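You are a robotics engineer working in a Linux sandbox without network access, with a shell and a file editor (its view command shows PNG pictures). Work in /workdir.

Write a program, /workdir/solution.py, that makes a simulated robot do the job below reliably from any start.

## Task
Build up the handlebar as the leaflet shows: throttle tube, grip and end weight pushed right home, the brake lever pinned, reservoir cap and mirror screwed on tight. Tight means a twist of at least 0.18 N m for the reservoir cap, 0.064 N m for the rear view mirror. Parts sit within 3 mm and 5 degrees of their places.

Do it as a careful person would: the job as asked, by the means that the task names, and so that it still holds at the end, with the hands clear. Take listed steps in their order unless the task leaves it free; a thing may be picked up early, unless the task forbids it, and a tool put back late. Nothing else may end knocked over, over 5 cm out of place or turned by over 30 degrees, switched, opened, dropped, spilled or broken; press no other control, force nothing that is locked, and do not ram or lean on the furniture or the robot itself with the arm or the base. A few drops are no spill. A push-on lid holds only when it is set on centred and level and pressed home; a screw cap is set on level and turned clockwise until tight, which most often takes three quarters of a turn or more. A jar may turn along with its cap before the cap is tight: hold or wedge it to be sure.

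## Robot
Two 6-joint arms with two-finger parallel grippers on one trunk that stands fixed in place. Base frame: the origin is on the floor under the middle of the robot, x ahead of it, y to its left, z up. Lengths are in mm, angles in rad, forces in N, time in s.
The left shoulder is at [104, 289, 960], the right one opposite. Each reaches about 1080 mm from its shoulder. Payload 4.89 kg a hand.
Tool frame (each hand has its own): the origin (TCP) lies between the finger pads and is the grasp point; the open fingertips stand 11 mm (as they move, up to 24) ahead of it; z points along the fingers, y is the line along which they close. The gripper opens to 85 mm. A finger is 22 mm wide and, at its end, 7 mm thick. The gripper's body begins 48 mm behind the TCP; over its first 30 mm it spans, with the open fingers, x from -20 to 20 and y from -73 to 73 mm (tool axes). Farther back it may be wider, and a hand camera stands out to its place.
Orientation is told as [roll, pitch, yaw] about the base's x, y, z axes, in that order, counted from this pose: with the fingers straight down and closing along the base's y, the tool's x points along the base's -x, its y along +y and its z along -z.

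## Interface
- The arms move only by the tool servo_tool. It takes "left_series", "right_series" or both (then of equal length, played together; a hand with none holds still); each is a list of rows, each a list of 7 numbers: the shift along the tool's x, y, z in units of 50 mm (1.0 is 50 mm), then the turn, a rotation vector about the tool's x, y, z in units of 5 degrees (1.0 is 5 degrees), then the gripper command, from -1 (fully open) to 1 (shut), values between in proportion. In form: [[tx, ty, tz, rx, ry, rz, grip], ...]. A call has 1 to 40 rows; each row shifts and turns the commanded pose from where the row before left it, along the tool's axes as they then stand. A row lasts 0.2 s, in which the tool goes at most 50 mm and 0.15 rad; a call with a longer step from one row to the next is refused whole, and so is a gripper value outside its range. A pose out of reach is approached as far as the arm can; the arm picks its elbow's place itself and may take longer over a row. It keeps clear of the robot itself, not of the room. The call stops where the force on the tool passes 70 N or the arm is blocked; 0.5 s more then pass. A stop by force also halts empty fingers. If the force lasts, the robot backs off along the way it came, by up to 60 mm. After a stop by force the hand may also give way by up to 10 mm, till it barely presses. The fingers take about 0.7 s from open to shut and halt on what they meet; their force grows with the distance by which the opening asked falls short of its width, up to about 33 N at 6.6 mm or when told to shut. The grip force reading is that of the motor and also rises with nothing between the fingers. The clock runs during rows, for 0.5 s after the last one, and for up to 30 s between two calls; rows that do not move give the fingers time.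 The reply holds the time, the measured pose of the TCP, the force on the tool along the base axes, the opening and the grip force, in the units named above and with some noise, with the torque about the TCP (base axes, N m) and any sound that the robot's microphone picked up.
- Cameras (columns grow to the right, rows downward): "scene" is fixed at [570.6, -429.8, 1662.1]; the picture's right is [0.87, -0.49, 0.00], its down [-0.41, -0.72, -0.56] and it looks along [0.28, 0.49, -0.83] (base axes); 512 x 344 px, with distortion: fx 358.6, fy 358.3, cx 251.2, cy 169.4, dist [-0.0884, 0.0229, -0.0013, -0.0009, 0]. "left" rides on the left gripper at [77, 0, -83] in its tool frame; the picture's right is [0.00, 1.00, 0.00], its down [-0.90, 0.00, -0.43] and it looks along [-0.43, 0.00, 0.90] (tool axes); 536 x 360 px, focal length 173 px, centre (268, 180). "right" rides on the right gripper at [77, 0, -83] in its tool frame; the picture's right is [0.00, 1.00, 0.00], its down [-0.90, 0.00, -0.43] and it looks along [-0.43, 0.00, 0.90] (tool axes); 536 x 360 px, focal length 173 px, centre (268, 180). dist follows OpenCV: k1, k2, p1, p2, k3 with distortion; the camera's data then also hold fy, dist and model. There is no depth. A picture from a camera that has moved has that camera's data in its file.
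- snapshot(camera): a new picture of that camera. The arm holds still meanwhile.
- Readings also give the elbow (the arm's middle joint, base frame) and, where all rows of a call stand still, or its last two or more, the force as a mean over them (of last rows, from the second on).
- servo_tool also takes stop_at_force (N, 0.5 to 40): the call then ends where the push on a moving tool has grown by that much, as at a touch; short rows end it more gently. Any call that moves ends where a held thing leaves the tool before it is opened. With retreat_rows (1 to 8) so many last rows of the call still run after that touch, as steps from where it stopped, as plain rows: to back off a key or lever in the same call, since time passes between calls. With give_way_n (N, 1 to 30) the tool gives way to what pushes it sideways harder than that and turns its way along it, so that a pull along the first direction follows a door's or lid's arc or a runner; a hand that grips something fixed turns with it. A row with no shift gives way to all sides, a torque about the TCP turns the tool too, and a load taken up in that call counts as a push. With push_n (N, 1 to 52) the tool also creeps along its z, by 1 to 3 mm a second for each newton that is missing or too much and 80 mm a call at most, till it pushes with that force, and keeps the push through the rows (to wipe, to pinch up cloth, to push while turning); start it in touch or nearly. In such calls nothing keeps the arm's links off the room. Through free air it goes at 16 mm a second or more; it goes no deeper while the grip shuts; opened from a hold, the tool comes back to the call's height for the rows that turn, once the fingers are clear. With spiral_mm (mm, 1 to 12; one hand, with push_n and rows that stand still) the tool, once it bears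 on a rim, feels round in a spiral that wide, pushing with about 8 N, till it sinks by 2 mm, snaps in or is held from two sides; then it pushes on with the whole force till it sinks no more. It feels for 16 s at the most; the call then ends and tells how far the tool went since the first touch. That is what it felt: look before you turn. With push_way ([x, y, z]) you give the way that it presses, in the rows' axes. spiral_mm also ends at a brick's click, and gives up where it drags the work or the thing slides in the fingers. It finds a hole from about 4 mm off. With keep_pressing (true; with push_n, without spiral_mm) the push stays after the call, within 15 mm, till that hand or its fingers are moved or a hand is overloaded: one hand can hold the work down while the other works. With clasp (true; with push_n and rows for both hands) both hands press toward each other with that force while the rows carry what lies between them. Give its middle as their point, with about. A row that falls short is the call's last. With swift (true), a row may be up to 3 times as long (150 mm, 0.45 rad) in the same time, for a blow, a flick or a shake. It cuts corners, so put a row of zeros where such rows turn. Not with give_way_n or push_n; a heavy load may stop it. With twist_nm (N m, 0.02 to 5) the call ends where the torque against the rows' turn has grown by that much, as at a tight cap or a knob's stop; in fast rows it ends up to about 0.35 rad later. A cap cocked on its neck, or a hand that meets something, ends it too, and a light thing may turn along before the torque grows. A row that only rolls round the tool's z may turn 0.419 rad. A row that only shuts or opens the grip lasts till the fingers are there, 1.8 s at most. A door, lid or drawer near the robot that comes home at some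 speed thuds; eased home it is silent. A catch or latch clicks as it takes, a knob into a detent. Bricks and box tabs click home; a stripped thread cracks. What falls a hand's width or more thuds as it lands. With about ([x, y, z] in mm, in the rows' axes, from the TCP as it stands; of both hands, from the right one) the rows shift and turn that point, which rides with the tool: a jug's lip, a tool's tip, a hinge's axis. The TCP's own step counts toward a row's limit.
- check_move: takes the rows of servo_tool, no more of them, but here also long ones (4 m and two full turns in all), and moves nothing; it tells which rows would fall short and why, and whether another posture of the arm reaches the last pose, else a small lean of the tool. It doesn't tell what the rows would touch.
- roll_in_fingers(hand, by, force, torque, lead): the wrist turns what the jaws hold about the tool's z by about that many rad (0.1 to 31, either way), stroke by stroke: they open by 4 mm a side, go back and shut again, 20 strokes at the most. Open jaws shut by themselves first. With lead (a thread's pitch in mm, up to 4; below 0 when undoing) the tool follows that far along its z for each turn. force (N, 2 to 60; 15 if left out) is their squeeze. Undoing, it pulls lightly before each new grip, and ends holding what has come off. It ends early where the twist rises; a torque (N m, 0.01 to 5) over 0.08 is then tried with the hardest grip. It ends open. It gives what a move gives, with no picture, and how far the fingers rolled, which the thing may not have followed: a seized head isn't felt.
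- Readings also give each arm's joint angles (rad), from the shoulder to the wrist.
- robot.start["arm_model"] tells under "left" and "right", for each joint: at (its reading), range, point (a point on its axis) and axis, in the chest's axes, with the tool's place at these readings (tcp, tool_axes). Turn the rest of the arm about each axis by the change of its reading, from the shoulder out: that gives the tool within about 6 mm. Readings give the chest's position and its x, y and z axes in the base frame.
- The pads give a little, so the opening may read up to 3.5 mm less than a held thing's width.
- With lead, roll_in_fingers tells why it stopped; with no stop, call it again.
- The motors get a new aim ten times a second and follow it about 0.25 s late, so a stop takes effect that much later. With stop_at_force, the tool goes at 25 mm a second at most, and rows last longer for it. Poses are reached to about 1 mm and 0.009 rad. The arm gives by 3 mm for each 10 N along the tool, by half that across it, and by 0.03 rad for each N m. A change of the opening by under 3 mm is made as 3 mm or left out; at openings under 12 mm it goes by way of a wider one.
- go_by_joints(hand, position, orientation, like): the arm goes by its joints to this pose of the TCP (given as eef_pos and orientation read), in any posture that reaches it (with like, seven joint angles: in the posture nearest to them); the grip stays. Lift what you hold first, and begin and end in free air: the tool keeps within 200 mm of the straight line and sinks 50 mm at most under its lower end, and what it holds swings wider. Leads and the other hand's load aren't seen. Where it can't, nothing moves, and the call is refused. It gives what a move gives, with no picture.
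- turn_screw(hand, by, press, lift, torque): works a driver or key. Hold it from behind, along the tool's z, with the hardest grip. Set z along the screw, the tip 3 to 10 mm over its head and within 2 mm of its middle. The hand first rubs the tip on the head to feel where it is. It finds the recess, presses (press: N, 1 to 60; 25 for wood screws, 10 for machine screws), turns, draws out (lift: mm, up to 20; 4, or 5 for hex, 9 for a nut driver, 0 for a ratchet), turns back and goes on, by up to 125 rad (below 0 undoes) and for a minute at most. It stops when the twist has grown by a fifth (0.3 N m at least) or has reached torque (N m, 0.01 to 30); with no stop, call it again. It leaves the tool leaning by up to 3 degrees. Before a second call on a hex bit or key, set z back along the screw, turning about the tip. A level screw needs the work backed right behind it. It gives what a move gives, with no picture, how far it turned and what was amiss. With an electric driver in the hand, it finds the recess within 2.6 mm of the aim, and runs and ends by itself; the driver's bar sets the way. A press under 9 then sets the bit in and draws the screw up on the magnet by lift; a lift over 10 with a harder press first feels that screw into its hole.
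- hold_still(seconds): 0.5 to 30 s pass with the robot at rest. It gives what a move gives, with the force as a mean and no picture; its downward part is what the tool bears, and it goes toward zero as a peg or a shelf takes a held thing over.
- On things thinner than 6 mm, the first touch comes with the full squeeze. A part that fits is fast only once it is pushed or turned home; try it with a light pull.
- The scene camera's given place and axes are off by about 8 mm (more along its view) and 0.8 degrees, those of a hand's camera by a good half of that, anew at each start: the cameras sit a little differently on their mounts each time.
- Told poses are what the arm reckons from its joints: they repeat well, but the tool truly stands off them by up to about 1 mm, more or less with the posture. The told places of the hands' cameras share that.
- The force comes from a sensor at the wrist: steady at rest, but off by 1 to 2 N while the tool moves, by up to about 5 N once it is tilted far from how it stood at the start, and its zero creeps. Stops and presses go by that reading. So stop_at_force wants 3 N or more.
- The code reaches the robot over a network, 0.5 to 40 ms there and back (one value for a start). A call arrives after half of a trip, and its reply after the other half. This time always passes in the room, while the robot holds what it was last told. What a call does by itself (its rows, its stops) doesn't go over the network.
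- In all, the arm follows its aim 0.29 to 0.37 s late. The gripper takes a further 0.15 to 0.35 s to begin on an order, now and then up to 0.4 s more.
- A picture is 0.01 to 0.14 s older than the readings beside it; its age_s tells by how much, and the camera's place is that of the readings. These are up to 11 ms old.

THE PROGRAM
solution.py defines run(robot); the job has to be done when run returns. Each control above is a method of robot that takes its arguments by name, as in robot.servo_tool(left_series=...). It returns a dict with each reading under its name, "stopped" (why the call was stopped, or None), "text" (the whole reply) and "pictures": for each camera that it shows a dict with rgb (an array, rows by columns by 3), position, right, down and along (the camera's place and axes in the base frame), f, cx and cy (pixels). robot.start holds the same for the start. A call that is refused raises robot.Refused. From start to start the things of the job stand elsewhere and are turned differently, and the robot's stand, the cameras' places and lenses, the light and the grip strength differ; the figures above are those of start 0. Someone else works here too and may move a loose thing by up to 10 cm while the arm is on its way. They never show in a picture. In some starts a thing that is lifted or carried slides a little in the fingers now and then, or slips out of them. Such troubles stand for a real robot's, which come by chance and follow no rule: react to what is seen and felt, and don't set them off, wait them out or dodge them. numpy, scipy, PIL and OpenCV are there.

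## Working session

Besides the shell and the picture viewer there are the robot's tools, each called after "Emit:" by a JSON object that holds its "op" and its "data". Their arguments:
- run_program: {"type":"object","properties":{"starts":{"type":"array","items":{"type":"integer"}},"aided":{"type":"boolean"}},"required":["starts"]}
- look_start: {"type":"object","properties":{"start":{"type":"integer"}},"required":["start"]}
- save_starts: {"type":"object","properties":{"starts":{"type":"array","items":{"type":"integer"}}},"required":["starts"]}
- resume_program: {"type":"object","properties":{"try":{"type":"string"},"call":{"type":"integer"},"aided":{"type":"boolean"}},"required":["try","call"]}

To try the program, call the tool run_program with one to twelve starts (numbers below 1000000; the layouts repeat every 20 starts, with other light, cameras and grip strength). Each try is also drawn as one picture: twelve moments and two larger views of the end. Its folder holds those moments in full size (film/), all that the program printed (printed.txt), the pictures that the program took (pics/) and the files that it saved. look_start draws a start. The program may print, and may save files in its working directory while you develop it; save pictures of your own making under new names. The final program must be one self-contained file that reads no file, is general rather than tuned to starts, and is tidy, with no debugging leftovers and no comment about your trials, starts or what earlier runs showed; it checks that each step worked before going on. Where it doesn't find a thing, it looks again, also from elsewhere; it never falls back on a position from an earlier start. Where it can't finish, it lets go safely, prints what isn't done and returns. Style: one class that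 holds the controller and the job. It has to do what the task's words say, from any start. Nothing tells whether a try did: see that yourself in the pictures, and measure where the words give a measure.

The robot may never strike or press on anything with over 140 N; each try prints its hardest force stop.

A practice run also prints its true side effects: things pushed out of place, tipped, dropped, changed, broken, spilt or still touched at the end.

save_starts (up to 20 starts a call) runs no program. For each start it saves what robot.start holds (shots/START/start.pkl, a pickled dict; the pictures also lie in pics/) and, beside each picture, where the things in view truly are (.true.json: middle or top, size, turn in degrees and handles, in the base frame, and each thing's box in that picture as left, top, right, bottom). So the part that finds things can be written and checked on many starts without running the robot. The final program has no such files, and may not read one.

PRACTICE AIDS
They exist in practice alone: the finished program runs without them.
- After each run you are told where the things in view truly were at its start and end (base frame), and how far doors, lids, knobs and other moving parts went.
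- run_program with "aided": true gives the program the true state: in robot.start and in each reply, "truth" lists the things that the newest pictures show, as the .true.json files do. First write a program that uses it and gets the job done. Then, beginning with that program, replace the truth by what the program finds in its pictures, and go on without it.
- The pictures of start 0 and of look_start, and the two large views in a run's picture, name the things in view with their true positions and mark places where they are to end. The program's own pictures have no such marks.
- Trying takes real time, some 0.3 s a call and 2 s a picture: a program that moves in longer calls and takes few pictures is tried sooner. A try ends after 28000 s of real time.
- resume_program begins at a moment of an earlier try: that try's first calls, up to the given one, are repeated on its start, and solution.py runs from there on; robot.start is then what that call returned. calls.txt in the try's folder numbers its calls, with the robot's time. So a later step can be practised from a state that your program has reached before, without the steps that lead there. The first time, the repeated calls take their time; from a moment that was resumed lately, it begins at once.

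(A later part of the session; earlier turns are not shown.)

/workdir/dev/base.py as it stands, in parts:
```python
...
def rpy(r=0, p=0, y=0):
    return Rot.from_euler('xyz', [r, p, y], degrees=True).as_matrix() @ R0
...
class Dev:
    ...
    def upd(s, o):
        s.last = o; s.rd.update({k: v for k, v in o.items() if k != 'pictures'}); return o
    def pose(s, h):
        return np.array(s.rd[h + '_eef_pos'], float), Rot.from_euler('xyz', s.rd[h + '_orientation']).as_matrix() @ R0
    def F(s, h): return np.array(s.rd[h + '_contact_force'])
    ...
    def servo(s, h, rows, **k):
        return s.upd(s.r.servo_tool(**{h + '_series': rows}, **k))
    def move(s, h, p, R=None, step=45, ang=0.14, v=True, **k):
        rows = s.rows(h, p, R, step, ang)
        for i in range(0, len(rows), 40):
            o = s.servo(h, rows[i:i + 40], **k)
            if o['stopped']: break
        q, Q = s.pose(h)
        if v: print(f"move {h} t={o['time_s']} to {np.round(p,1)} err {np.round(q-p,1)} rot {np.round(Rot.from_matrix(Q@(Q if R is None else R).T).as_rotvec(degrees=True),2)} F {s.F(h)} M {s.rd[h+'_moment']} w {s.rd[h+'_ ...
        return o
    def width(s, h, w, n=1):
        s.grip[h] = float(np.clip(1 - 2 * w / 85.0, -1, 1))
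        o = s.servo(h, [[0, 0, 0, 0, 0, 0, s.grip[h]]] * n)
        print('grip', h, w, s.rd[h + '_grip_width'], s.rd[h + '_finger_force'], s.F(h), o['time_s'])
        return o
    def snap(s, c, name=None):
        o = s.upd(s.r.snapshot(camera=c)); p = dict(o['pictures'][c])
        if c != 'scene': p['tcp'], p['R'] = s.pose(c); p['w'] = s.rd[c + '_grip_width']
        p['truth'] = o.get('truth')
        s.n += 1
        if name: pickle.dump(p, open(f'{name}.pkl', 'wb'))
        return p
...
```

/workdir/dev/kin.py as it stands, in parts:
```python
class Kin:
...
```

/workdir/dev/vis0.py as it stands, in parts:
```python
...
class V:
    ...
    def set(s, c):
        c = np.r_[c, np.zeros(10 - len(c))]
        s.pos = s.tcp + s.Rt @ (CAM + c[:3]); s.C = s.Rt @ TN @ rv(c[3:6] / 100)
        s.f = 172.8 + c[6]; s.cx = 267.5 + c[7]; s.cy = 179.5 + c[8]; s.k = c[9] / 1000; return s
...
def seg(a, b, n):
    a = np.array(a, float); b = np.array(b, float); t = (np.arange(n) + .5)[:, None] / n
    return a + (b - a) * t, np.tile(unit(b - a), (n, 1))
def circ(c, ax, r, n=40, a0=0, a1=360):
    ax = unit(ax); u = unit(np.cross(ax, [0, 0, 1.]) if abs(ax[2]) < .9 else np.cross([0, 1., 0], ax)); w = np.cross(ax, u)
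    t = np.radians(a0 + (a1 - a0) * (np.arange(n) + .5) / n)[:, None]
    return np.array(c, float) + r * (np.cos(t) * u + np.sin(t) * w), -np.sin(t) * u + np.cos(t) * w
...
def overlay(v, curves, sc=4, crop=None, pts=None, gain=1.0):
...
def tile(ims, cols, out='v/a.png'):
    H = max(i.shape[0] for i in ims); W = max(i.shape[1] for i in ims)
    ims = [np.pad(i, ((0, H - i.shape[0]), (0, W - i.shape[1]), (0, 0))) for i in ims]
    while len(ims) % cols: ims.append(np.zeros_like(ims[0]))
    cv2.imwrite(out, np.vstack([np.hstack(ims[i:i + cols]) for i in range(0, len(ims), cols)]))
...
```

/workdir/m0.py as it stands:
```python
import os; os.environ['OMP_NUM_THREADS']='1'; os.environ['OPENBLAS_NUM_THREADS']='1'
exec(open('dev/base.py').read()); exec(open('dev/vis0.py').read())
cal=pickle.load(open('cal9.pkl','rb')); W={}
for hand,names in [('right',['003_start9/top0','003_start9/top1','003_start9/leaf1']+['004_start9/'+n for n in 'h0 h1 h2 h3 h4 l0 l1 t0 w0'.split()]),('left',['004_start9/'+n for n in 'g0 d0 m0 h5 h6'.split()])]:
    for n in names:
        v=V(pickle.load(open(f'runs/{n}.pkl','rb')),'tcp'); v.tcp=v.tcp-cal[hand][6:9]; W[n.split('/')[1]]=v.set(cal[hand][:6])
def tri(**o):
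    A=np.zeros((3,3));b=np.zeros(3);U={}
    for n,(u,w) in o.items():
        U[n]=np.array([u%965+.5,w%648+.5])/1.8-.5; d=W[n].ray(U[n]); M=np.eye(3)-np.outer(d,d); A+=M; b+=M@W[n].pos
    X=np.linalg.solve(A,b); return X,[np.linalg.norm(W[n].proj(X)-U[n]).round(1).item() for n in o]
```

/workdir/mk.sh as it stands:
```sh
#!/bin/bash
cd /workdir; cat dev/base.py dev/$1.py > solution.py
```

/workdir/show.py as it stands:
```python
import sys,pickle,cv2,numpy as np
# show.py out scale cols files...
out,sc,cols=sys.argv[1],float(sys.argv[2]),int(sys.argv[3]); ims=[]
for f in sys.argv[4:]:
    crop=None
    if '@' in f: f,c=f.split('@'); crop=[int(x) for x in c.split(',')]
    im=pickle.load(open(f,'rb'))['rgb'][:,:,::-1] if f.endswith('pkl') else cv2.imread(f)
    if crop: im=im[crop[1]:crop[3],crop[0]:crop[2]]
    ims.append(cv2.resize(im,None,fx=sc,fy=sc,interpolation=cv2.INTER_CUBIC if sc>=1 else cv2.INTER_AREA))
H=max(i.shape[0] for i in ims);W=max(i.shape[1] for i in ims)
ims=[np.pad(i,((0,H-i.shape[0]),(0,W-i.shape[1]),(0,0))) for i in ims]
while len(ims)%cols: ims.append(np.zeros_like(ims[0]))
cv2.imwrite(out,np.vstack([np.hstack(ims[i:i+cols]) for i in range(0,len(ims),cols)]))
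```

```bash
cd /workdir; cat >> m0.py <<'E'
for n in 'f0 f1 f2 w20 w40 w60 w85'.split():
    v=V(pickle.load(open(f'runs/005_start9/{n}.pkl','rb')),'tcp'); v.tcp=v.tcp-cal['right'][6:9]; W[n]=v.set(cal['right'][:6])
def box(lo,hi,n=12):
    o=[]
    for ax in range(3):
        for i in (0,1):
            for j in (0,1):
                a=np.array(lo,float); b=a.copy(); b[ax]=hi[ax]
                for k,m in zip([(ax+1)%3,(ax+2)%3],(i,j)):
                    if m: a[k]=b[k]=hi[k]
                o.append(seg(a,b,n)[0])
    return np.vstack(o)
E
cat > t6.py <<'E'
exec(open('m0.py').read())
C=[box([27,24,69.5],[53,62,75.5]),box([27,39,84.5],[53,62,90.5]),circ([40,50,90.5],[0,0,1],3.3,12)[0],circ([0,12,80],[0,1,0],21)[0],circ([0,42,80],[0,1,0],21)[0]]
tile([overlay(W['f1'],[],7,(250,60,390,190),gain=.45),overlay(W['f1'],C,7,(250,60,390,190),gain=.45),overlay(W['f0'],C,7,(240,40,380,150),gain=.45),overlay(W['h6'],C,7,(140,70,280,180),gain=.5)],2)
E
python3 t6.py
```

```text
(no output)
```

View /workdir/v/a.png

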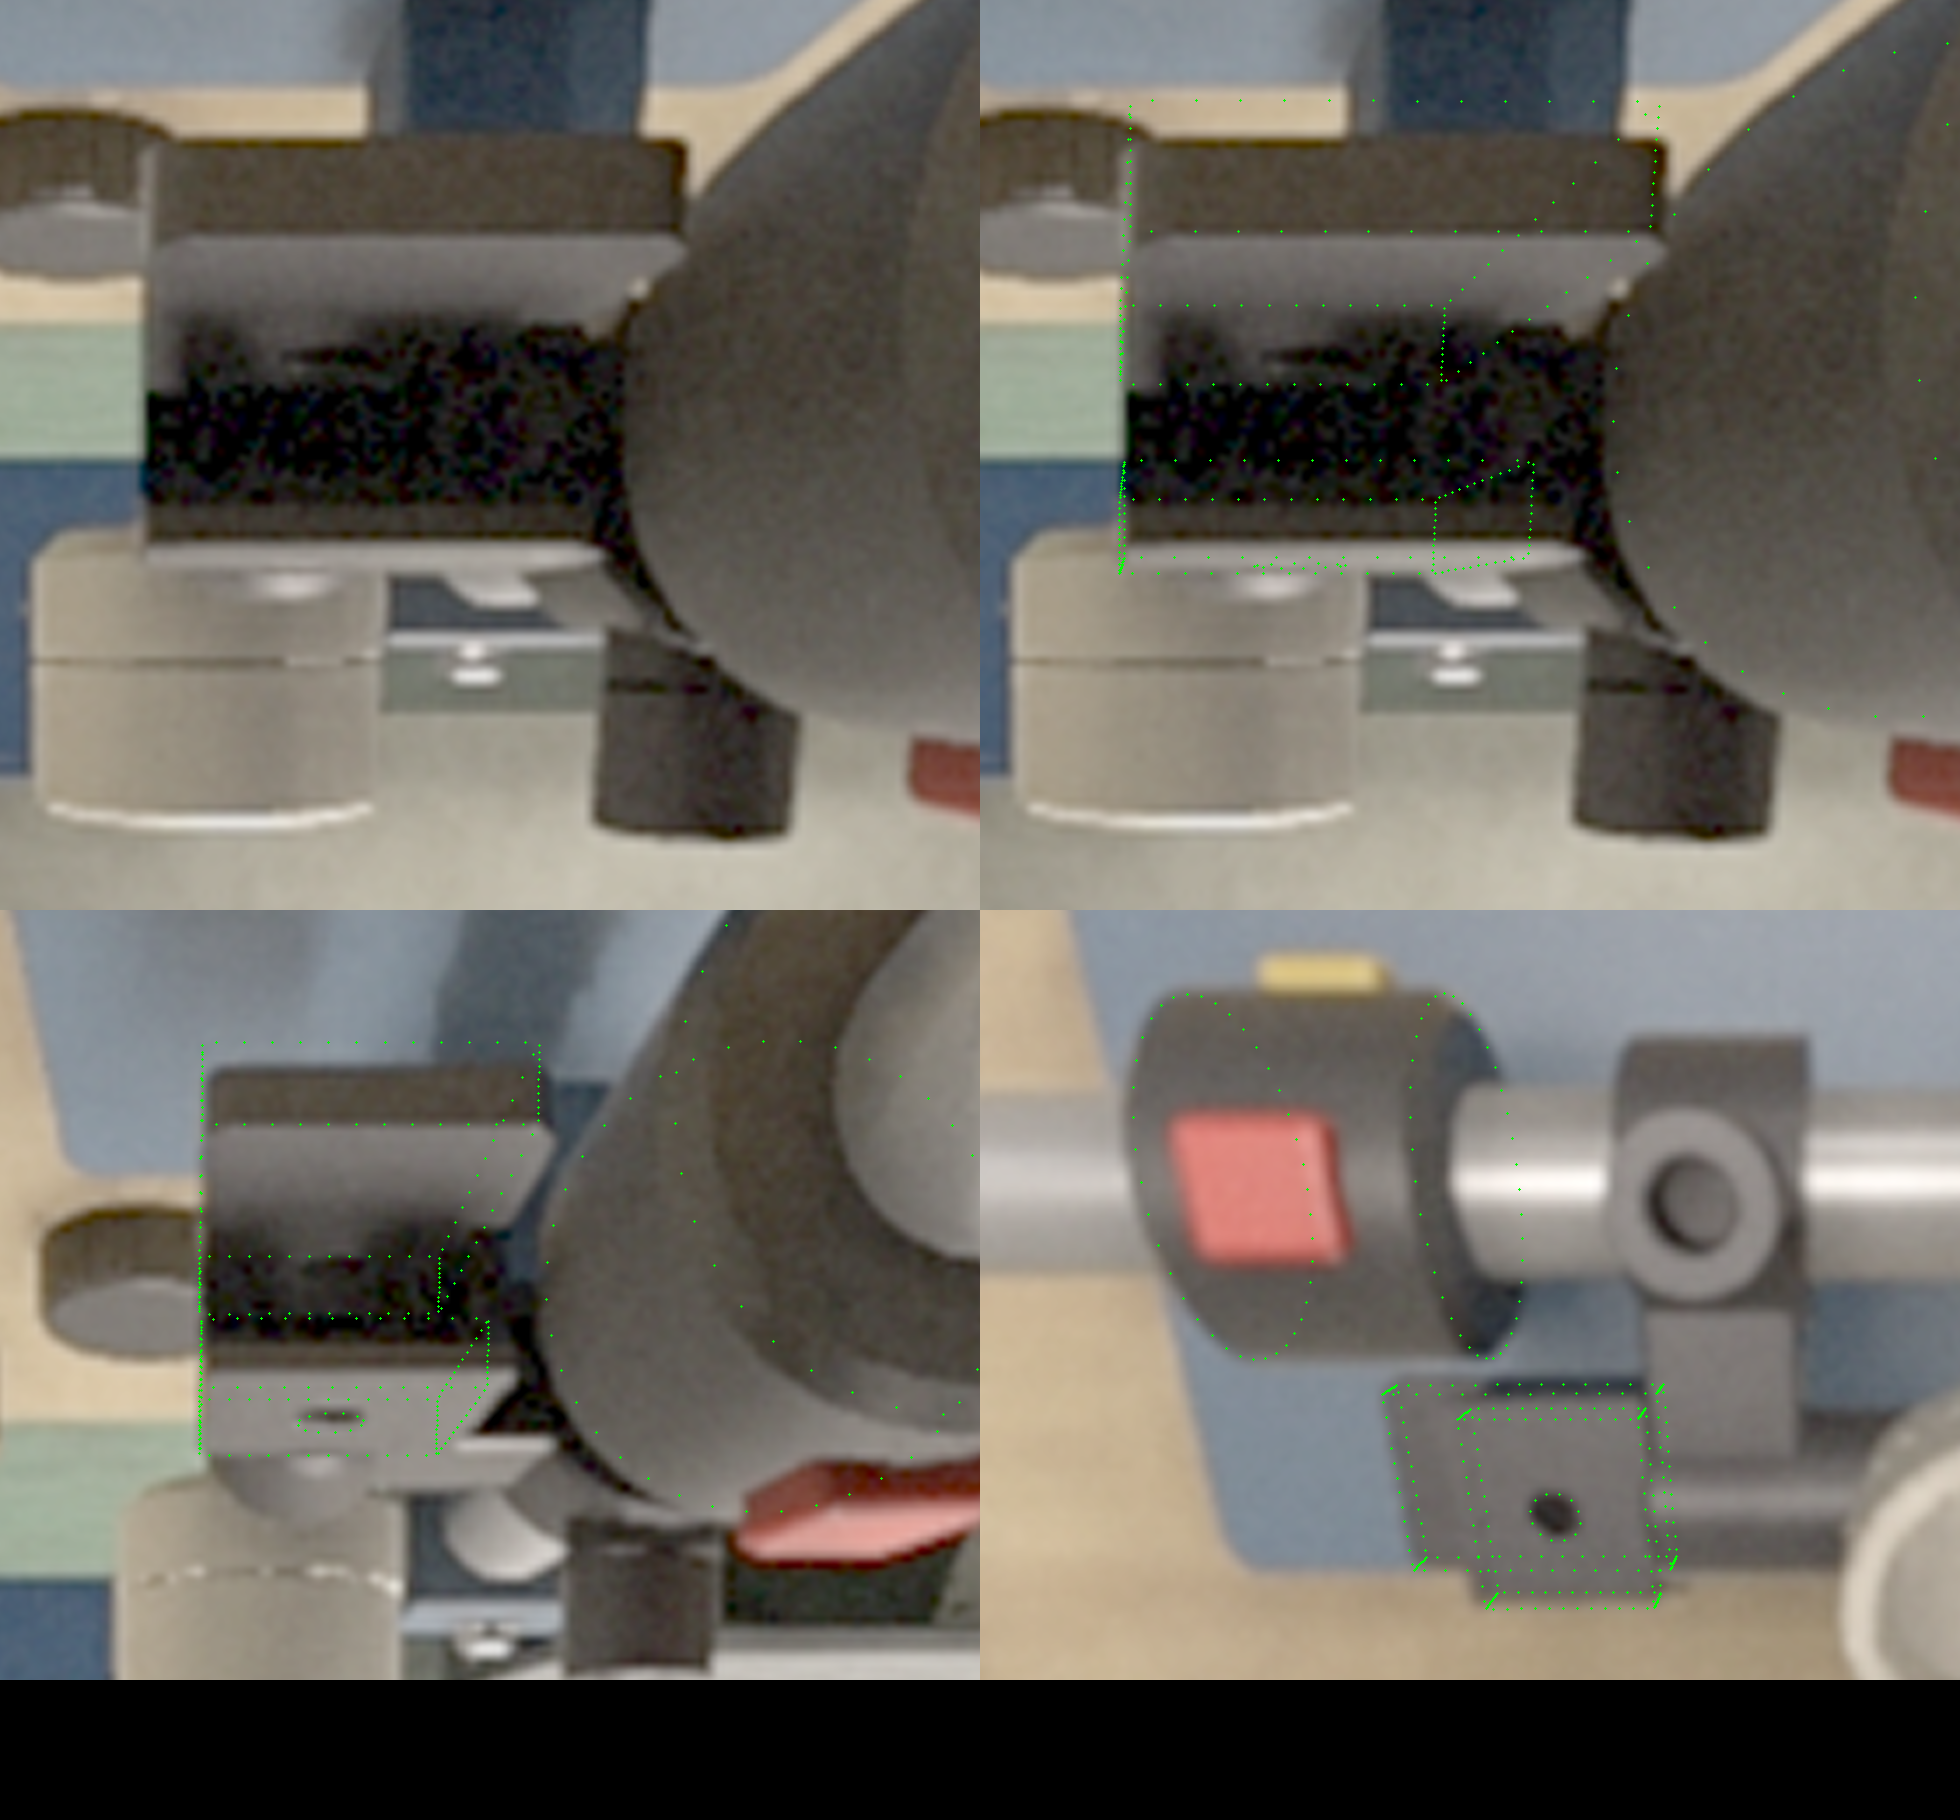

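```bash
cd /workdir; cat dev/kin.py > dev/mot.py; cat >> dev/mot.py <<'E'
np.set_printoptions(precision=2, suppress=True, linewidth=170)
ST9 = None
class D2(Dev):
    def __init__(s, robot):
        super().__init__(robot)
        s.kin = {h: Kin(robot.start, h) for h in ('left', 'right')} if 'arm_model' in robot.start else None
        for h in s.grip:
            if s.rd[h + '_finger_force'] > 5: s.grip[h] = 1.0
            else: s.grip[h] = float(np.clip(1 - 2 * s.rd[h + '_grip_width'] / 85, -1, 1))
    def q(s, h): return np.array(s.rd[h + '_joint angles'])[[0, 1, 3, 4, 5, 6]]
    def go(s, h, p, R=None, v=False, **k):
        p0, Ra = s.pose(h); p = np.array(p, float)
        if R is not None:
            tw = Rot.from_matrix(Ra.T @ R).as_rotvec()
            if abs(tw[2]) > 1.6:
                q6 = s.q(h)[5] * (-1 if h == 'left' else 1)
                a = tw[2] if abs(q6 + tw[2]) < 3.0 else tw[2] - np.sign(tw[2]) * 2 * np.pi
                s.move(h, (p0 + p) / 2, Ra @ Rot.from_rotvec([0, 0, a / 2]).as_matrix(), v=False)
        return s.move(h, p, R, v=v, **k)
    def say(s, h, tag, B=np.array([804, -30, 754.])):
        p, R = s.pose(h); o = s.last
        extra = [l for l in o['text'].split('\n') if not l.startswith(('left_', 'right_', 'chest', 'time_s')) and 'joints allow' not in l]
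        print(tag, f"t={o['time_s']}", p - B, np.degrees(s.rd[h + '_orientation']), 'F', s.F(h), 'M', s.rd[h + '_moment'], 'w', s.rd[h + '_grip_width'], s.rd[h + '_finger_force'], extra)
    def truth(s, name, B=np.array([804, -30, 754.])):
        o = s.upd(s.r.snapshot(camera='scene'))
        for t in o.get('truth') or []:
            if any(n in t['name'] for n in name.split()): print('   TRUE', t['name'], np.array(t['centre']) - B, t['yaw'], t['tilt'], np.array(t['foot_top_z']) - 754)
    def still(s, h, n, **k):
        return s.servo(h, [[0, 0, 0, 0, 0, 0, s.grip[h]]] * n, **k)
E
sed -i 's#cat dev/base.py dev/$1.py#cat dev/base.py dev/mot.py dev/$1.py#' mk.sh
cat > dev/e5.py <<'E'
def run(robot):
    d = D2(robot); B = np.array([804, -30, 754.]); h = 'right'; R = rpy(0, 0, -90)
    d.go('left', [560, 480, 1100], rpy())
    def slide(name, pick, y0, y1, y2, zoff, F):
        d.go(h, B + pick + [0, 0, 130], R); d.width(h, 55)
        d.go(h, B + pick + [0, 0, zoff + 20], R); d.snap(h, name + '0'); d.go(h, B + pick + [0, 0, zoff], R); d.width(h, 0); d.say(h, 'gripped'); d.snap(h, name + '1')
        d.go(h, B + pick + [0, 0, 130], R); d.go(h, B + [-95, y0 - 10, 160], R)
        d.go(h, B + [0, y0 - 10, 80 + zoff], R); d.go(h, B + [0, y0, 80 + zoff], R); d.say(h, 'pre'); d.snap(h, name + '2'); d.truth(name)
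        d.go(h, B + [0, y1, 80 + zoff], R, step=2, stop_at_force=6); d.say(h, 'enter')
        for y in np.linspace(y1, y2, 6)[1:]:
            d.go(h, B + [0, y, 80 + zoff], R, step=4, stop_at_force=F); d.say(h, 'slide')
            if d.last['stopped']: break
        d.snap(h, name + '3'); d.truth(name)
        d.width(h, 55); d.say(h, 'open'); d.go(h, d.pose(h)[0] + [0, 0, 80], R); d.snap(h, name + '4'); d.truth(name)
    slide('tube', np.array([-95, -258, 28]), -187, -168, -44, 8, 25)
    slide('grip', np.array([-95, 222, 32]), -190, -170, -55, 8, 35)
    slide('weight', np.array([-115, -112, 22]), -170, -155, -122, 14, 35)
E
./mk.sh e5
```

```text
(no output)
```

Emit:
{"op": "run_program", "data": {"starts": [9], "aided": true}}

```text
start 9: the program ran to its end; ended at 83 s after 76 calls; force stops 0; side effects: bar stub was pushed out of place; picture: runs/007_start9/film.png
truly, at the start (base frame, mm): throttle tube middle [709.0, -288.0, 782.0], turned -39.0 degrees; rubber grip middle [709.0, 200.0, 786.0], turned -119.0 degrees; bar end weight middle [689.0, -126.0, 776.0], turned -93.0 degrees; brake lever middle [911.0, -265.0, 770.0], turned -90.0 degrees; pivot pin middle [974.0, -115.0, 756.0], turned -118.0 degrees; rubber diaphragm middle [777.0, 249.0, 760.0], turned -164.0 degrees; diaphragm plate middle [813.0, 320.0, 759.0], turned 178.0 degrees; reservoir cap middle [869.0, 195.0, 763.0], turned -90.0 degrees; rear view mirror middle [929.0, 265.0, 835.0], turned -90.0 degrees
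truly, at the end (base frame, mm): throttle tube middle [805.0, 49.0, 833.0], turned 74.0 degrees; rubber grip middle [881.0, -81.0, 773.0], turned -9.0 degrees; bar end weight middle [805.0, -136.0, 769.0], turned -180.0 degrees; brake lever middle [911.0, -265.0, 770.0], turned -90.0 degrees; pivot pin middle [974.0, -115.0, 756.0], turned -118.0 degrees; rubber diaphragm middle [780.0, 292.0, 760.0], turned -167.0 degrees; diaphragm plate middle [813.0, 320.0, 759.0], turned 178.0 degrees; reservoir cap middle [870.0, 295.0, 763.0], turned -80.0 degrees; rear view mirror middle [929.0, 265.0, 835.0], turned -90.0 degrees; handlebar board middle [804.0, -30.0, 761.0], turned -90.0 degrees; handlebar middle [823.0, 128.0, 812.0], turned -92.0 degrees; handlebar leaflet middle [1142.0, 18.0, 873.0], turned -79.0 degrees
 77.] 172.0 90 [54. 99.]
enter t=46.6 [   0.  -186.3   88.6] [  0.    -0.4  -90.01] F [ 0.4 -0.7 -0.2] M [-0.01, 0.02, 0.0] w 16.3 38.6 ["stopped in row 5 (right hand): the force on the tool changed by as much as was asked; the commanded pose now lies on the row's line, as far along as the tool got"]
slide t=49.3 [   0.5 -157.3   87.6] [ -0.23  -0.97 -90.18] F [ -1.9 -26.   -1.4] M [-0.34, 0.01, 0.05] w 16.3 39.3 []
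slide t=51.8 [  -0.6 -124.5   87.1] [  0.    -0.4  -90.18] F [ -0.9 -25.6  -1.4] M [-0.43, 0.04, -0.01] w 16.3 39.2 []
slide t=53.7 [  -0.2 -100.1   87.6] [ -0.11  -0.11 -90.01] F [ -1.4 -22.   -5.7] M [-0.67, 0.03, 0.01] w 16.3 38.8 []
slide t=55.6 [ -0.7 -77.   88. ] [  0.11   0.23 -90.13] F [ -1.1 -20.8  -5.6] M [-0.63, -0.02, 0.03] w 16.3 38.6 []
slide t=57.5 [  0.  -53.4  88.3] [ -0.4    0.06 -89.78] F [ -1.6 -18.3  -5.9] M [-0.61, 0.13, 0.01] w 16.3 38.5 []
   TRUE rubber grip [  0. -45.  78.] 165.0 91 [ 54. 101.]
grip right 55 55.2 0.0 [0.2 0.1 0.3] 60.0
open t=60.0 [  0.  -53.5  88.4] [ -0.4    0.23 -89.9 ] F [0.2 0.1 0.3] M [-0.01, 0.03, 0.01] w 55.2 0.0 []
   TRUE rubber grip [ 78. -51.  19.] -9.0 92 [-9. 48.]
grip right 55 55.2 0.1 [-0.1  0.3 -0.3] 63.4
grip right 0 29.7 38.9 [ 0.  -0.2  1. ] 67.3
gripped t=67.3 [-115.1 -112.    35.9] [  0.11  -0.11 -90.3 ] F [ 0.  -0.2  1. ] M [0.03, 0.0, 0.02] w 29.7 38.9 []
pre t=72.1 [   0.5 -169.9   94.1] [  0.23   0.   -90.07] F [-0.3 -0.2 -0.9] M [0.04, -0.06, -0.01] w 29.7 39.1 []
   TRUE bar end weight [   0. -154.   80.] 171.0 90 [65. 95.]
enter t=74.5 [  -0.7 -154.7   94.1] [  0.23   0.   -90.07] F [ 0.1 -0.4 -0.7] M [0.07, 0.01, 0.01] w 29.7 38.9 []
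slide t=75.6 [  -0.4 -148.6   93.6] [ -0.4    0.   -90.07] F [ 0.2 -0.1 -1. ] M [-0.01, 0.01, 0.0] w 29.7 38.9 []
slide t=76.7 [   0.4 -141.9   94.2] [  0.17   0.   -90.13] F [ 0.1 -0.2 -1.1] M [0.02, -0.01, 0.01] w 29.7 38.6 []
slide t=77.8 [  -0.7 -134.8   94.4] [  0.23   0.   -89.61] F [ 0.1  0.2 -0.9] M [-0.03, 0.0, 0.01] w 29.7 38.8 []
slide t=78.9 [   0.6 -128.9   94. ] [ -0.4    0.   -90.13] F [ 0.3 -0.2 -1. ] M [0.03, 0.04, 0.0] w 29.7 39.0 []
slide t=80.0 [   0.5 -122.7   93.6] [  0.06   0.   -90.13] F [ 0.   0.1 -1.1] M [-0.02, -0.01, 0.01] w 29.7 38.9 []
   TRUE bar end weight [   0. -106.   80.] -145.0 90 [65. 95.]
grip right 55 55.7 0.0 [ 0.1  0.1 -0.3] 81.4
open t=81.4 [   0.5 -122.7   93.6] [  0.17   0.   -90.13] F [ 0.1  0.1 -0.3] M [-0.01, 0.0, 0.01] w 55.7 0.0 []
   TRUE bar end weight [   1. -106.   15.] -180.0 90 [-2. 32.]
```

```bash
cd /workdir; D=runs/007_start9; cat $D/printed.txt; python3 show.py v/a.png 1.1 3 $D/{tube,grip,weight}{2,3,4}.pkl
```

```text
grip right 55 55.2 0.1 [0.  0.1 0. ] 6.2
grip right 0 26.5 38.6 [0.3 0.1 0.5] 9.9
gripped t=9.9 [ -95.4 -258.9   35.6] [  0.17   0.11 -90.3 ] F [0.3 0.1 0.5] M [-0.02, 0.01, 0.03] w 26.5 38.6 []
pre t=14.6 [   0.  -187.1   87.7] [ -0.17  -0.52 -89.78] F [ 0.1 -0.1 -0.2] M [0.02, 0.0, -0.01] w 26.5 38.8 []
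   TRUE throttle tube [   0. -186.   80.] -37.0 89 [62. 98.]
enter t=17.4 [   0.3 -168.    87.5] [  0.17   0.11 -90.13] F [ 0.  -0.2  0. ] M [0.03, 0.01, 0.02] w 26.5 38.6 []
slide t=19.5 [  -0.1 -143.4   88.4] [  0.17   0.11 -90.13] F [-0.1  0.  -0.1] M [0.0, -0.03, 0.0] w 26.5 39.0 []
slide t=21.6 [   0.3 -118.6   87.9] [  0.17   0.11 -90.13] F [-0.1 -0.5 -0.1] M [0.07, -0.04, 0.0] w 26.5 38.4 []
slide t=23.8 [  0.1 -93.7  87.5] [ -0.29   0.17 -89.61] F [ 0.4  0.  -0.3] M [0.0, 0.02, 0.0] w 26.5 39.0 []
slide t=25.9 [ -0.1 -68.1  88.2] [ -0.23  -0.17 -89.9 ] F [ 0.2 -0.7  0.3] M [0.09, -0.05, -0.03] w 26.0 38.6 []
slide t=28.0 [  0.3 -53.3  87.7] [  0.11  -0.63 -90.3 ] F [ -0.5 -21.7   0.8] M [0.03, 0.06, 0.13] w 26.5 38.2 []
   TRUE throttle tube [  0. -53.  80.] -2.0 90 [62. 97.]
grip right 55 54.7 0.0 [-0.5 -0.1  0.2] 29.8
open t=29.8 [  0.2 -52.5  87.8] [  0.11  -0.74 -90.3 ] F [-0.5 -0.1  0.2] M [0.01, -0.08, 0.0] w 54.7 0.0 []
   TRUE throttle tube [  0. -53.  79.] 11.0 90 [62. 96.]
grip right 55 54.7 0.1 [0.2 0.1 0. ] 34.0
grip right 0 16.3 39.0 [-0.2 -0.3  1.3] 38.7
gripped t=38.7 [-94.7 221.9  40.8] [  0.    -0.11 -89.9 ] F [-0.2 -0.3  1.3] M [0.01, 0.0, -0.01] w 16.3 39.0 []
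pre t=45.0 [   0.1 -189.9   88.1] [  0.11   0.06 -89.78] F [-0.1  0.  -0.4] M [-0.01, -0.02, 0.0] w 16.3 38.4 []
   TRUE rubber grip [   0. -181.   77.] 172.0 90 [54. 99.]
enter t=46.6 [   0.  -186.3   88.6] [  0.    -0.4  -90.01] F [ 0.4 -0.7 -0.2] M [-0.01, 0.02, 0.0] w 16.3 38.6 ["stopped in row 5 (right hand): the force on the tool changed by as much as was asked; the commanded pose now lies on the row's line, as far along as the tool got"]
slide t=49.3 [   0.5 -157.3   87.6] [ -0.23  -0.97 -90.18] F [ -1.9 -26.   -1.4] M [-0.34, 0.01, 0.05] w 16.3 39.3 []
slide t=51.8 [  -0.6 -124.5   87.1] [  0.    -0.4  -90.18] F [ -0.9 -25.6  -1.4] M [-0.43, 0.04, -0.01] w 16.3 39.2 []
slide t=53.7 [  -0.2 -100.1   87.6] [ -0.11  -0.11 -90.01] F [ -1.4 -22.   -5.7] M [-0.67, 0.03, 0.01] w 16.3 38.8 []
slide t=55.6 [ -0.7 -77.   88. ] [  0.11   0.23 -90.13] F [ -1.1 -20.8  -5.6] M [-0.63, -0.02, 0.03] w 16.3 38.6 []
slide t=57.5 [  0.  -53.4  88.3] [ -0.4    0.06 -89.78] F [ -1.6 -18.3  -5.9] M [-0.61, 0.13, 0.01] w 16.3 38.5 []
   TRUE rubber grip [  0. -45.  78.] 165.0 91 [ 54. 101.]
grip right 55 55.2 0.0 [0.2 0.1 0.3] 60.0
open t=60.0 [  0.  -53.5  88.4] [ -0.4    0.23 -89.9 ] F [0.2 0.1 0.3] M [-0.01, 0.03, 0.01] w 55.2 0.0 []
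   TRUE rubber grip [ 78. -51.  19.] -9.0 92 [-9. 48.]
grip right 55 55.2 0.1 [-0.1  0.3 -0.3] 63.4
grip right 0 29.7 38.9 [ 0.  -0.2  1. ] 67.3
gripped t=67.3 [-115.1 -112.    35.9] [  0.11  -0.11 -90.3 ] F [ 0.  -0.2  1. ] M [0.03, 0.0, 0.02] w 29.7 38.9 []
pre t=72.1 [   0.5 -169.9   94.1] [  0.23   0.   -90.07] F [-0.3 -0.2 -0.9] M [0.04, -0.06, -0.01] w 29.7 39.1 []
   TRUE bar end weight [   0. -154.   80.] 171.0 90 [65. 95.]
enter t=74.5 [  -0.7 -154.7   94.1] [  0.23   0.   -90.07] F [ 0.1 -0.4 -0.7] M [0.07, 0.01, 0.01] w 29.7 38.9 []
slide t=75.6 [  -0.4 -148.6   93.6] [ -0.4    0.   -90.07] F [ 0.2 -0.1 -1. ] M [-0.01, 0.01, 0.0] w 29.7 38.9 []
slide t=76.7 [   0.4 -141.9   94.2] [  0.17   0.   -90.13] F [ 0.1 -0.2 -1.1] M [0.02, -0.01, 0.01] w 29.7 38.6 []
slide t=77.8 [  -0.7 -134.8   94.4] [  0.23   0.   -89.61] F [ 0.1  0.2 -0.9] M [-0.03, 0.0, 0.01] w 29.7 38.8 []
slide t=78.9 [   0.6 -128.9   94. ] [ -0.4    0.   -90.13] F [ 0.3 -0.2 -1. ] M [0.03, 0.04, 0.0] w 29.7 39.0 []
slide t=80.0 [   0.5 -122.7   93.6] [  0.06   0.   -90.13] F [ 0.   0.1 -1.1] M [-0.02, -0.01, 0.01] w 29.7 38.9 []
   TRUE bar end weight [   0. -106.   80.] -145.0 90 [65. 95.]
grip right 55 55.7 0.0 [ 0.1  0.1 -0.3] 81.4
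open t=81.4 [   0.5 -122.7   93.6] [  0.17   0.   -90.13] F [ 0.1  0.1 -0.3] M [-0.01, 0.0, 0.01] w 55.7 0.0 []
   TRUE bar end weight [   1. -106.   15.] -180.0 90 [-2. 32.]
```

View /workdir/v/a.png

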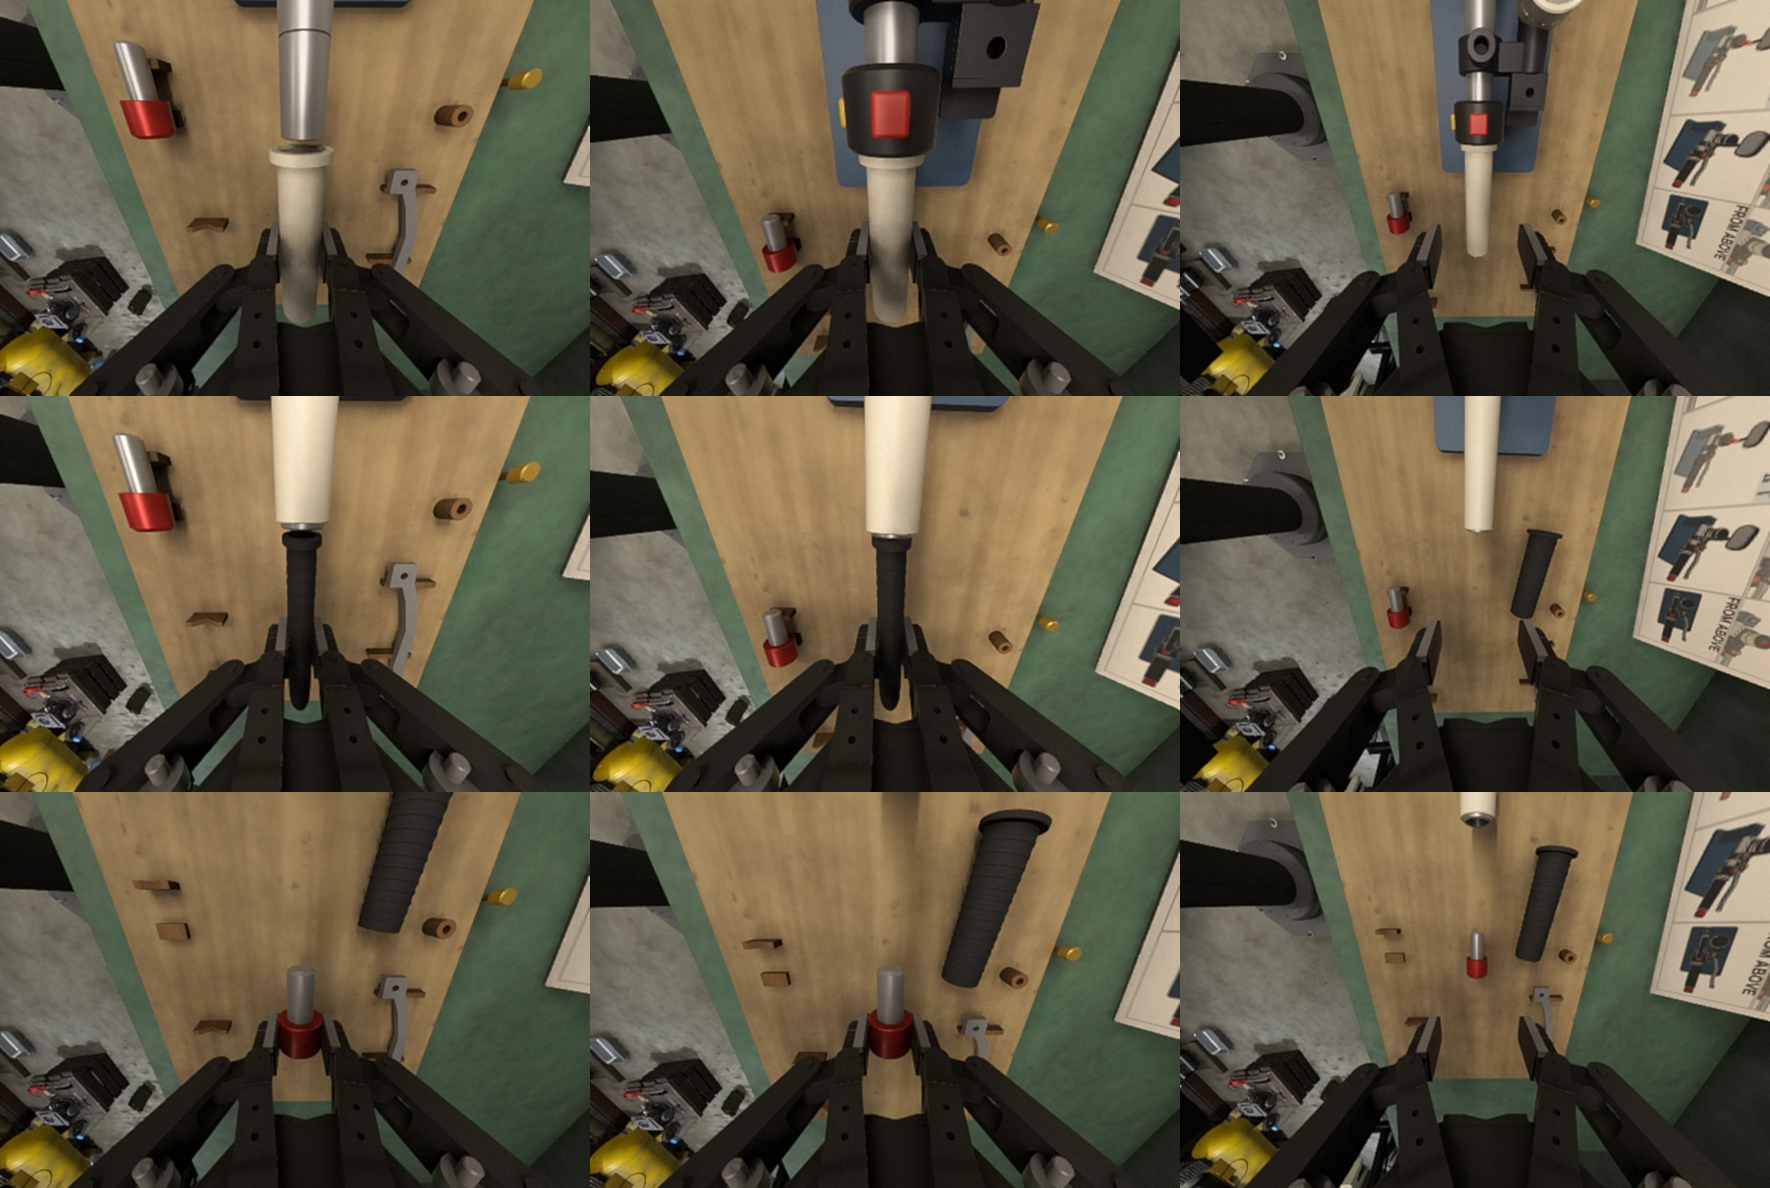

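```bash
cd /workdir; sed -n 18,32p runs/007_start9/calls.txt | tr '\n' ';'
cat > dev/e6.py <<'E'
def run(robot):
    d = D2(robot); B = np.array([804, -30, 754.]); h = 'right'; R = rpy(0, 0, -90)
    pick = np.array([-95, 228, 32]); zoff = 8
    d.go(h, B + pick + [0, 0, 150], R); d.width(h, 55)
    d.go(h, B + pick + [0, 0, zoff + 20], R); d.go(h, B + pick + [0, 0, zoff], R)
    for w in [42, 38, 35, 32]: d.width(h, w); d.snap(h, f'gw{w}')
    d.go(h, B + pick + [0, 0, 150], R); d.say(h, 'lifted'); d.go(h, B + [-95, -200, 160], R)
    L = 'left'; d.go(L, B + [0, 156, 220], R); d.width(L, 50); d.go(L, B + [0, 156, 120], R); d.go(L, B + [0, 156, 97], R, stop_at_force=5); d.width(L, 0); d.say(L, 'hold'); d.snap(L, 'hold')
    d.go(h, B + [0, -200, 80 + zoff], R); d.go(h, B + [0, -186, 80 + zoff], R); d.say(h, 'pre'); d.snap(h, 'g2'); d.truth('grip')
    for y in [-178, -172, -165, -150, -130, -110, -90, -70, -55]:
        d.go(h, B + [0, y, 80 + zoff], R, step=3, stop_at_force=12); d.say(h, 'slide'); d.truth('grip')
        if d.last['stopped']: break
    d.snap(h, 'g3'); d.say(L, 'hold')
E
./mk.sh e6
```

```text
18 23.8 s servo_tool;19 25.9 s servo_tool;20 28.0 s servo_tool;21 28.0 s snapshot;22 28.0 s snapshot;23 29.8 s servo_tool;24 30.9 s servo_tool;25 30.9 s snapshot;26 31.0 s snapshot;27 33.1 s servo_tool;28 34.0 s servo_tool;29 35.3 s servo_tool;30 35.3 s snapshot;31 36.3 s servo_tool;32 38.7 s servo_tool;
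```

Emit:
{"op": "resume_program", "data": {"try": "007_start9", "call": 24, "aided": true}}

```text
start 9: the program crashed; ended at 75 s after 43 calls; force stops 0; side effects: bar stub is still touched; picture: runs/008_start9/film.png
truly, at the start (base frame, mm): throttle tube middle [709.0, -288.0, 782.0], turned -39.0 degrees; rubber grip middle [709.0, 200.0, 786.0], turned -119.0 degrees; bar end weight middle [689.0, -126.0, 776.0], turned -93.0 degrees; brake lever middle [911.0, -265.0, 770.0], turned -90.0 degrees; pivot pin middle [974.0, -115.0, 756.0], turned -118.0 degrees; rubber diaphragm middle [777.0, 249.0, 760.0], turned -164.0 degrees; diaphragm plate middle [813.0, 320.0, 759.0], turned 178.0 degrees; reservoir cap middle [869.0, 195.0, 763.0], turned -90.0 degrees; rear view mirror middle [929.0, 265.0, 835.0], turned -90.0 degrees
truly, at the end (base frame, mm): throttle tube middle [804.0, -83.0, 833.0], turned 15.0 degrees; rubber grip middle [714.0, -52.0, 773.0], turned 179.0 degrees; bar end weight middle [689.0, -126.0, 776.0], turned -160.0 degrees; brake lever middle [911.0, -265.0, 770.0], turned -90.0 degrees; pivot pin middle [974.0, -115.0, 756.0], turned -118.0 degrees; rubber diaphragm middle [777.0, 249.0, 760.0], turned -164.0 degrees; reservoir cap middle [869.0, 195.0, 763.0], turned -90.0 degrees; rear view mirror middle [929.0, 265.0, 835.0], turned -90.0 degrees; handlebar middle [819.0, -4.0, 812.0], turned -90.0 degrees; handlebar board middle [804.0, -30.0, 761.0], turned -90.0 degrees; handlebar leaflet middle [1142.0, 18.0, 873.0], turned -79.0 degrees
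0.0 [-0.3  0.2  0.2] 51.7
grip left 0 34.0 38.7 [1.2 0.2 0.3] 56.8
hold t=56.8 [ -0.2 156.1  97.1] [  0.17   0.   -90.13] F [1.2 0.2 0.3] M [-0.3, -0.08, 0.03] w 34.0 38.7 []
pre t=59.1 [  -0.7 -186.1   87.9] [ -0.11  -0.11 -89.9 ] F [ 0.6 -0.1 -0.2] M [0.02, 0.07, 0.0] w 32.0 0.1 []
   TRUE rubber grip [-90. -22.  19.] 179.0 92 [-10.  48.]
slide t=60.5 [   0.6 -177.7   87.8] [  0.29   0.23 -89.9 ] F [ 0.  -0.1  0.8] M [0.01, -0.02, 0.01] w 32.0 0.1 []
   TRUE rubber grip [-90. -22.  19.] 179.0 92 [-10.  48.]
slide t=61.6 [  -0.3 -171.8   87.7] [  0.29   0.23 -89.9 ] F [-0.1  0.   0.3] M [0.0, -0.03, 0.0] w 32.0 0.0 []
   TRUE rubber grip [-90. -22.  19.] 179.0 92 [-10.  48.]
slide t=63.0 [  -0.4 -164.8   88.6] [ -0.29  -0.34 -89.9 ] F [0. 0. 0.] M [0.0, -0.01, 0.01] w 32.0 0.0 []
   TRUE rubber grip [-90. -22.  19.] 179.0 92 [-10.  48.]
slide t=64.7 [   0.5 -150.1   88.3] [ -0.17   0.23 -89.9 ] F [ 0.   0.  -0.3] M [-0.01, -0.01, 0.01] w 32.0 0.1 []
   TRUE rubber grip [-90. -22.  19.] 179.0 92 [-10.  48.]
slide t=66.9 [  -0.6 -130.    88. ] [  0.17   0.23 -90.41] F [0.4 0.  0.3] M [0.0, 0.03, 0.0] w 32.0 0.1 []
   TRUE rubber grip [-90. -22.  19.] 179.0 92 [-10.  48.]
slide t=69.0 [   1.1 -109.5   88.2] [  0.29  -0.34 -89.9 ] F [-0.2  0.  -0.3] M [0.01, -0.06, 0.0] w 32.0 0.0 []
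   TRUE rubber grip [-90. -22.  19.] 179.0 92 [-10.  48.]
slide t=71.2 [ -1.4 -89.6  87.2] [ -0.17   0.23 -89.9 ] F [ 0.2 -0.3 -0.4] M [0.04, 0.02, 0.0] w 32.0 0.1 []
   TRUE rubber grip [-90. -22.  19.] 179.0 92 [-10.  48.]
slide t=73.3 [  0.8 -70.4  88.3] [ -0.29  -0.34 -89.9 ] F [ 0.4  0.1 -0.1] M [-0.02, 0.04, 0.0] w 32.0 0.1 []
   TRUE rubber grip [-90. -22.  19.] 179.0 92 [-10.  48.]
slide t=75.3 [  0.4 -54.7  88.4] [  0.29   0.23 -89.9 ] F [0.5 0.3 0.3] M [-0.05, 0.05, 0.0] w 32.0 0.1 []
   TRUE rubber grip [-90. -22.  19.] 179.0 92 [-10.  48.]
Traceback (most recent call last):
  File "solution.py", line 127, in run
    d.snap(h, 'g3'); d.say(L, 'hold')
                     ~~~~~^^^^^^^^^^^
  File "solution.py", line 108, in say
    print(tag, f"t={o['time_s']}", p - B, np.degrees(s.rd[h + '_orientation']), 'F', s.F(h), 'M', s.rd[h + '_moment'], 'w', s.rd[h + '_grip_width'], s.rd[h + '_finger_force'], extra)
                    ~^^^^^^^^^^
KeyError: 'time_s'
```

```bash
cd /workdir; D=runs/008_start9; head -8 $D/printed.txt; sed -i "s/t={o\['time_s'\]}\", p - B/t={s.rd['time_s']}\", p - B/" dev/mot.py; python3 show.py v/a.png 1.1 3 $D/gw{42,35,32}.pkl
```

```text
grip right 55 54.7 0.1 [ 0.1 -0.2  0. ] 34.0
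grip right 42 42.1 0.1 [-0.1  0.   0.2] 37.6
grip right 38 38.0 0.0 [0.1 0.1 0.2] 39.2
grip right 35 34.7 0.1 [0.  0.2 0.1] 40.9
grip right 32 32.0 0.7 [0.4 0.5 0.8] 42.5
lifted t=44.2 [-94.7 228.1 181.8] [  0.    0.  -89.9] F [ 0.1  0.4 -0.6] M [-0.05, 0.02, 0.0] w 32.4 0.7 []
grip left 50 50.4 0.0 [-0.3  0.2  0.2] 51.7
grip left 0 34.0 38.7 [1.2 0.2 0.3] 56.8
```

View /workdir/v/a.png

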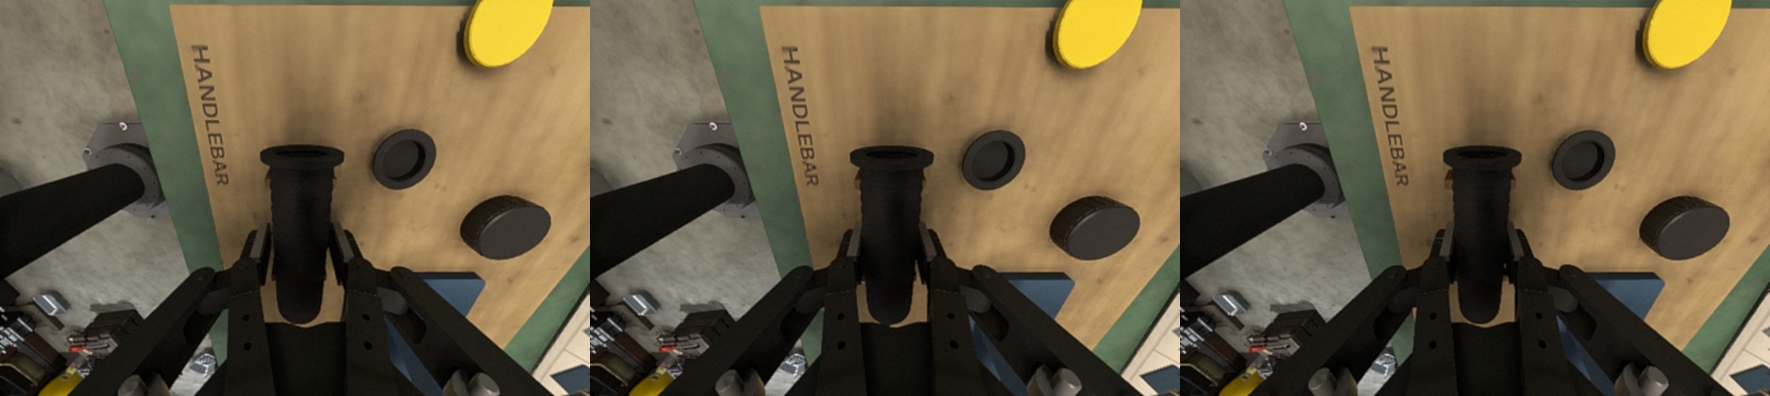

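```bash
cd /workdir; cat > dev/e6.py <<'E'
def run(robot):
    d = D2(robot); B = np.array([804, -30, 754.]); h = 'right'; R = rpy(0, 0, -90)
    pick = np.array([-95, 230, 32]); zoff = 8
    d.go(h, B + pick + [0, 0, 150], R); d.width(h, 55)
    d.go(h, B + pick + [0, 0, zoff + 20], R); d.go(h, B + pick + [0, 0, zoff], R)
    for w in [40, 31, 28, 25, 22, 19, 16, 13, 45, 29]: d.width(h, w)
    d.go(h, B + pick + [0, 0, 120], R, step=15); d.say(h, 'lifted'); d.truth('grip'); d.go(h, B + [-95, -200, 150], R, step=20); d.say(h, 'carried');  d.truth('grip')
    L = 'left'; d.go(L, B + [0, 156, 220], R); d.width(L, 50); d.go(L, B + [0, 156, 120], R); d.go(L, B + [0, 156, 97], R, stop_at_force=5); d.width(L, 0); d.say(L, 'hold')
    d.go(h, B + [0, -200, 80 + zoff], R, step=15); d.go(h, B + [0, -184, 80 + zoff], R, step=8); d.say(h, 'pre'); d.snap(h, 'g2'); d.truth('grip')
    for y in [-178, -174, -170, -165, -150, -130, -110, -90, -70, -55]:
        d.go(h, B + [0, y, 80 + zoff], R, step=3, stop_at_force=12); d.say(h, 'slide'); d.truth('grip')
        if d.last['stopped']: break
    d.snap(h, 'g3'); d.say(L, 'hold')
E
./mk.sh e6
```

```text
(no output)
```

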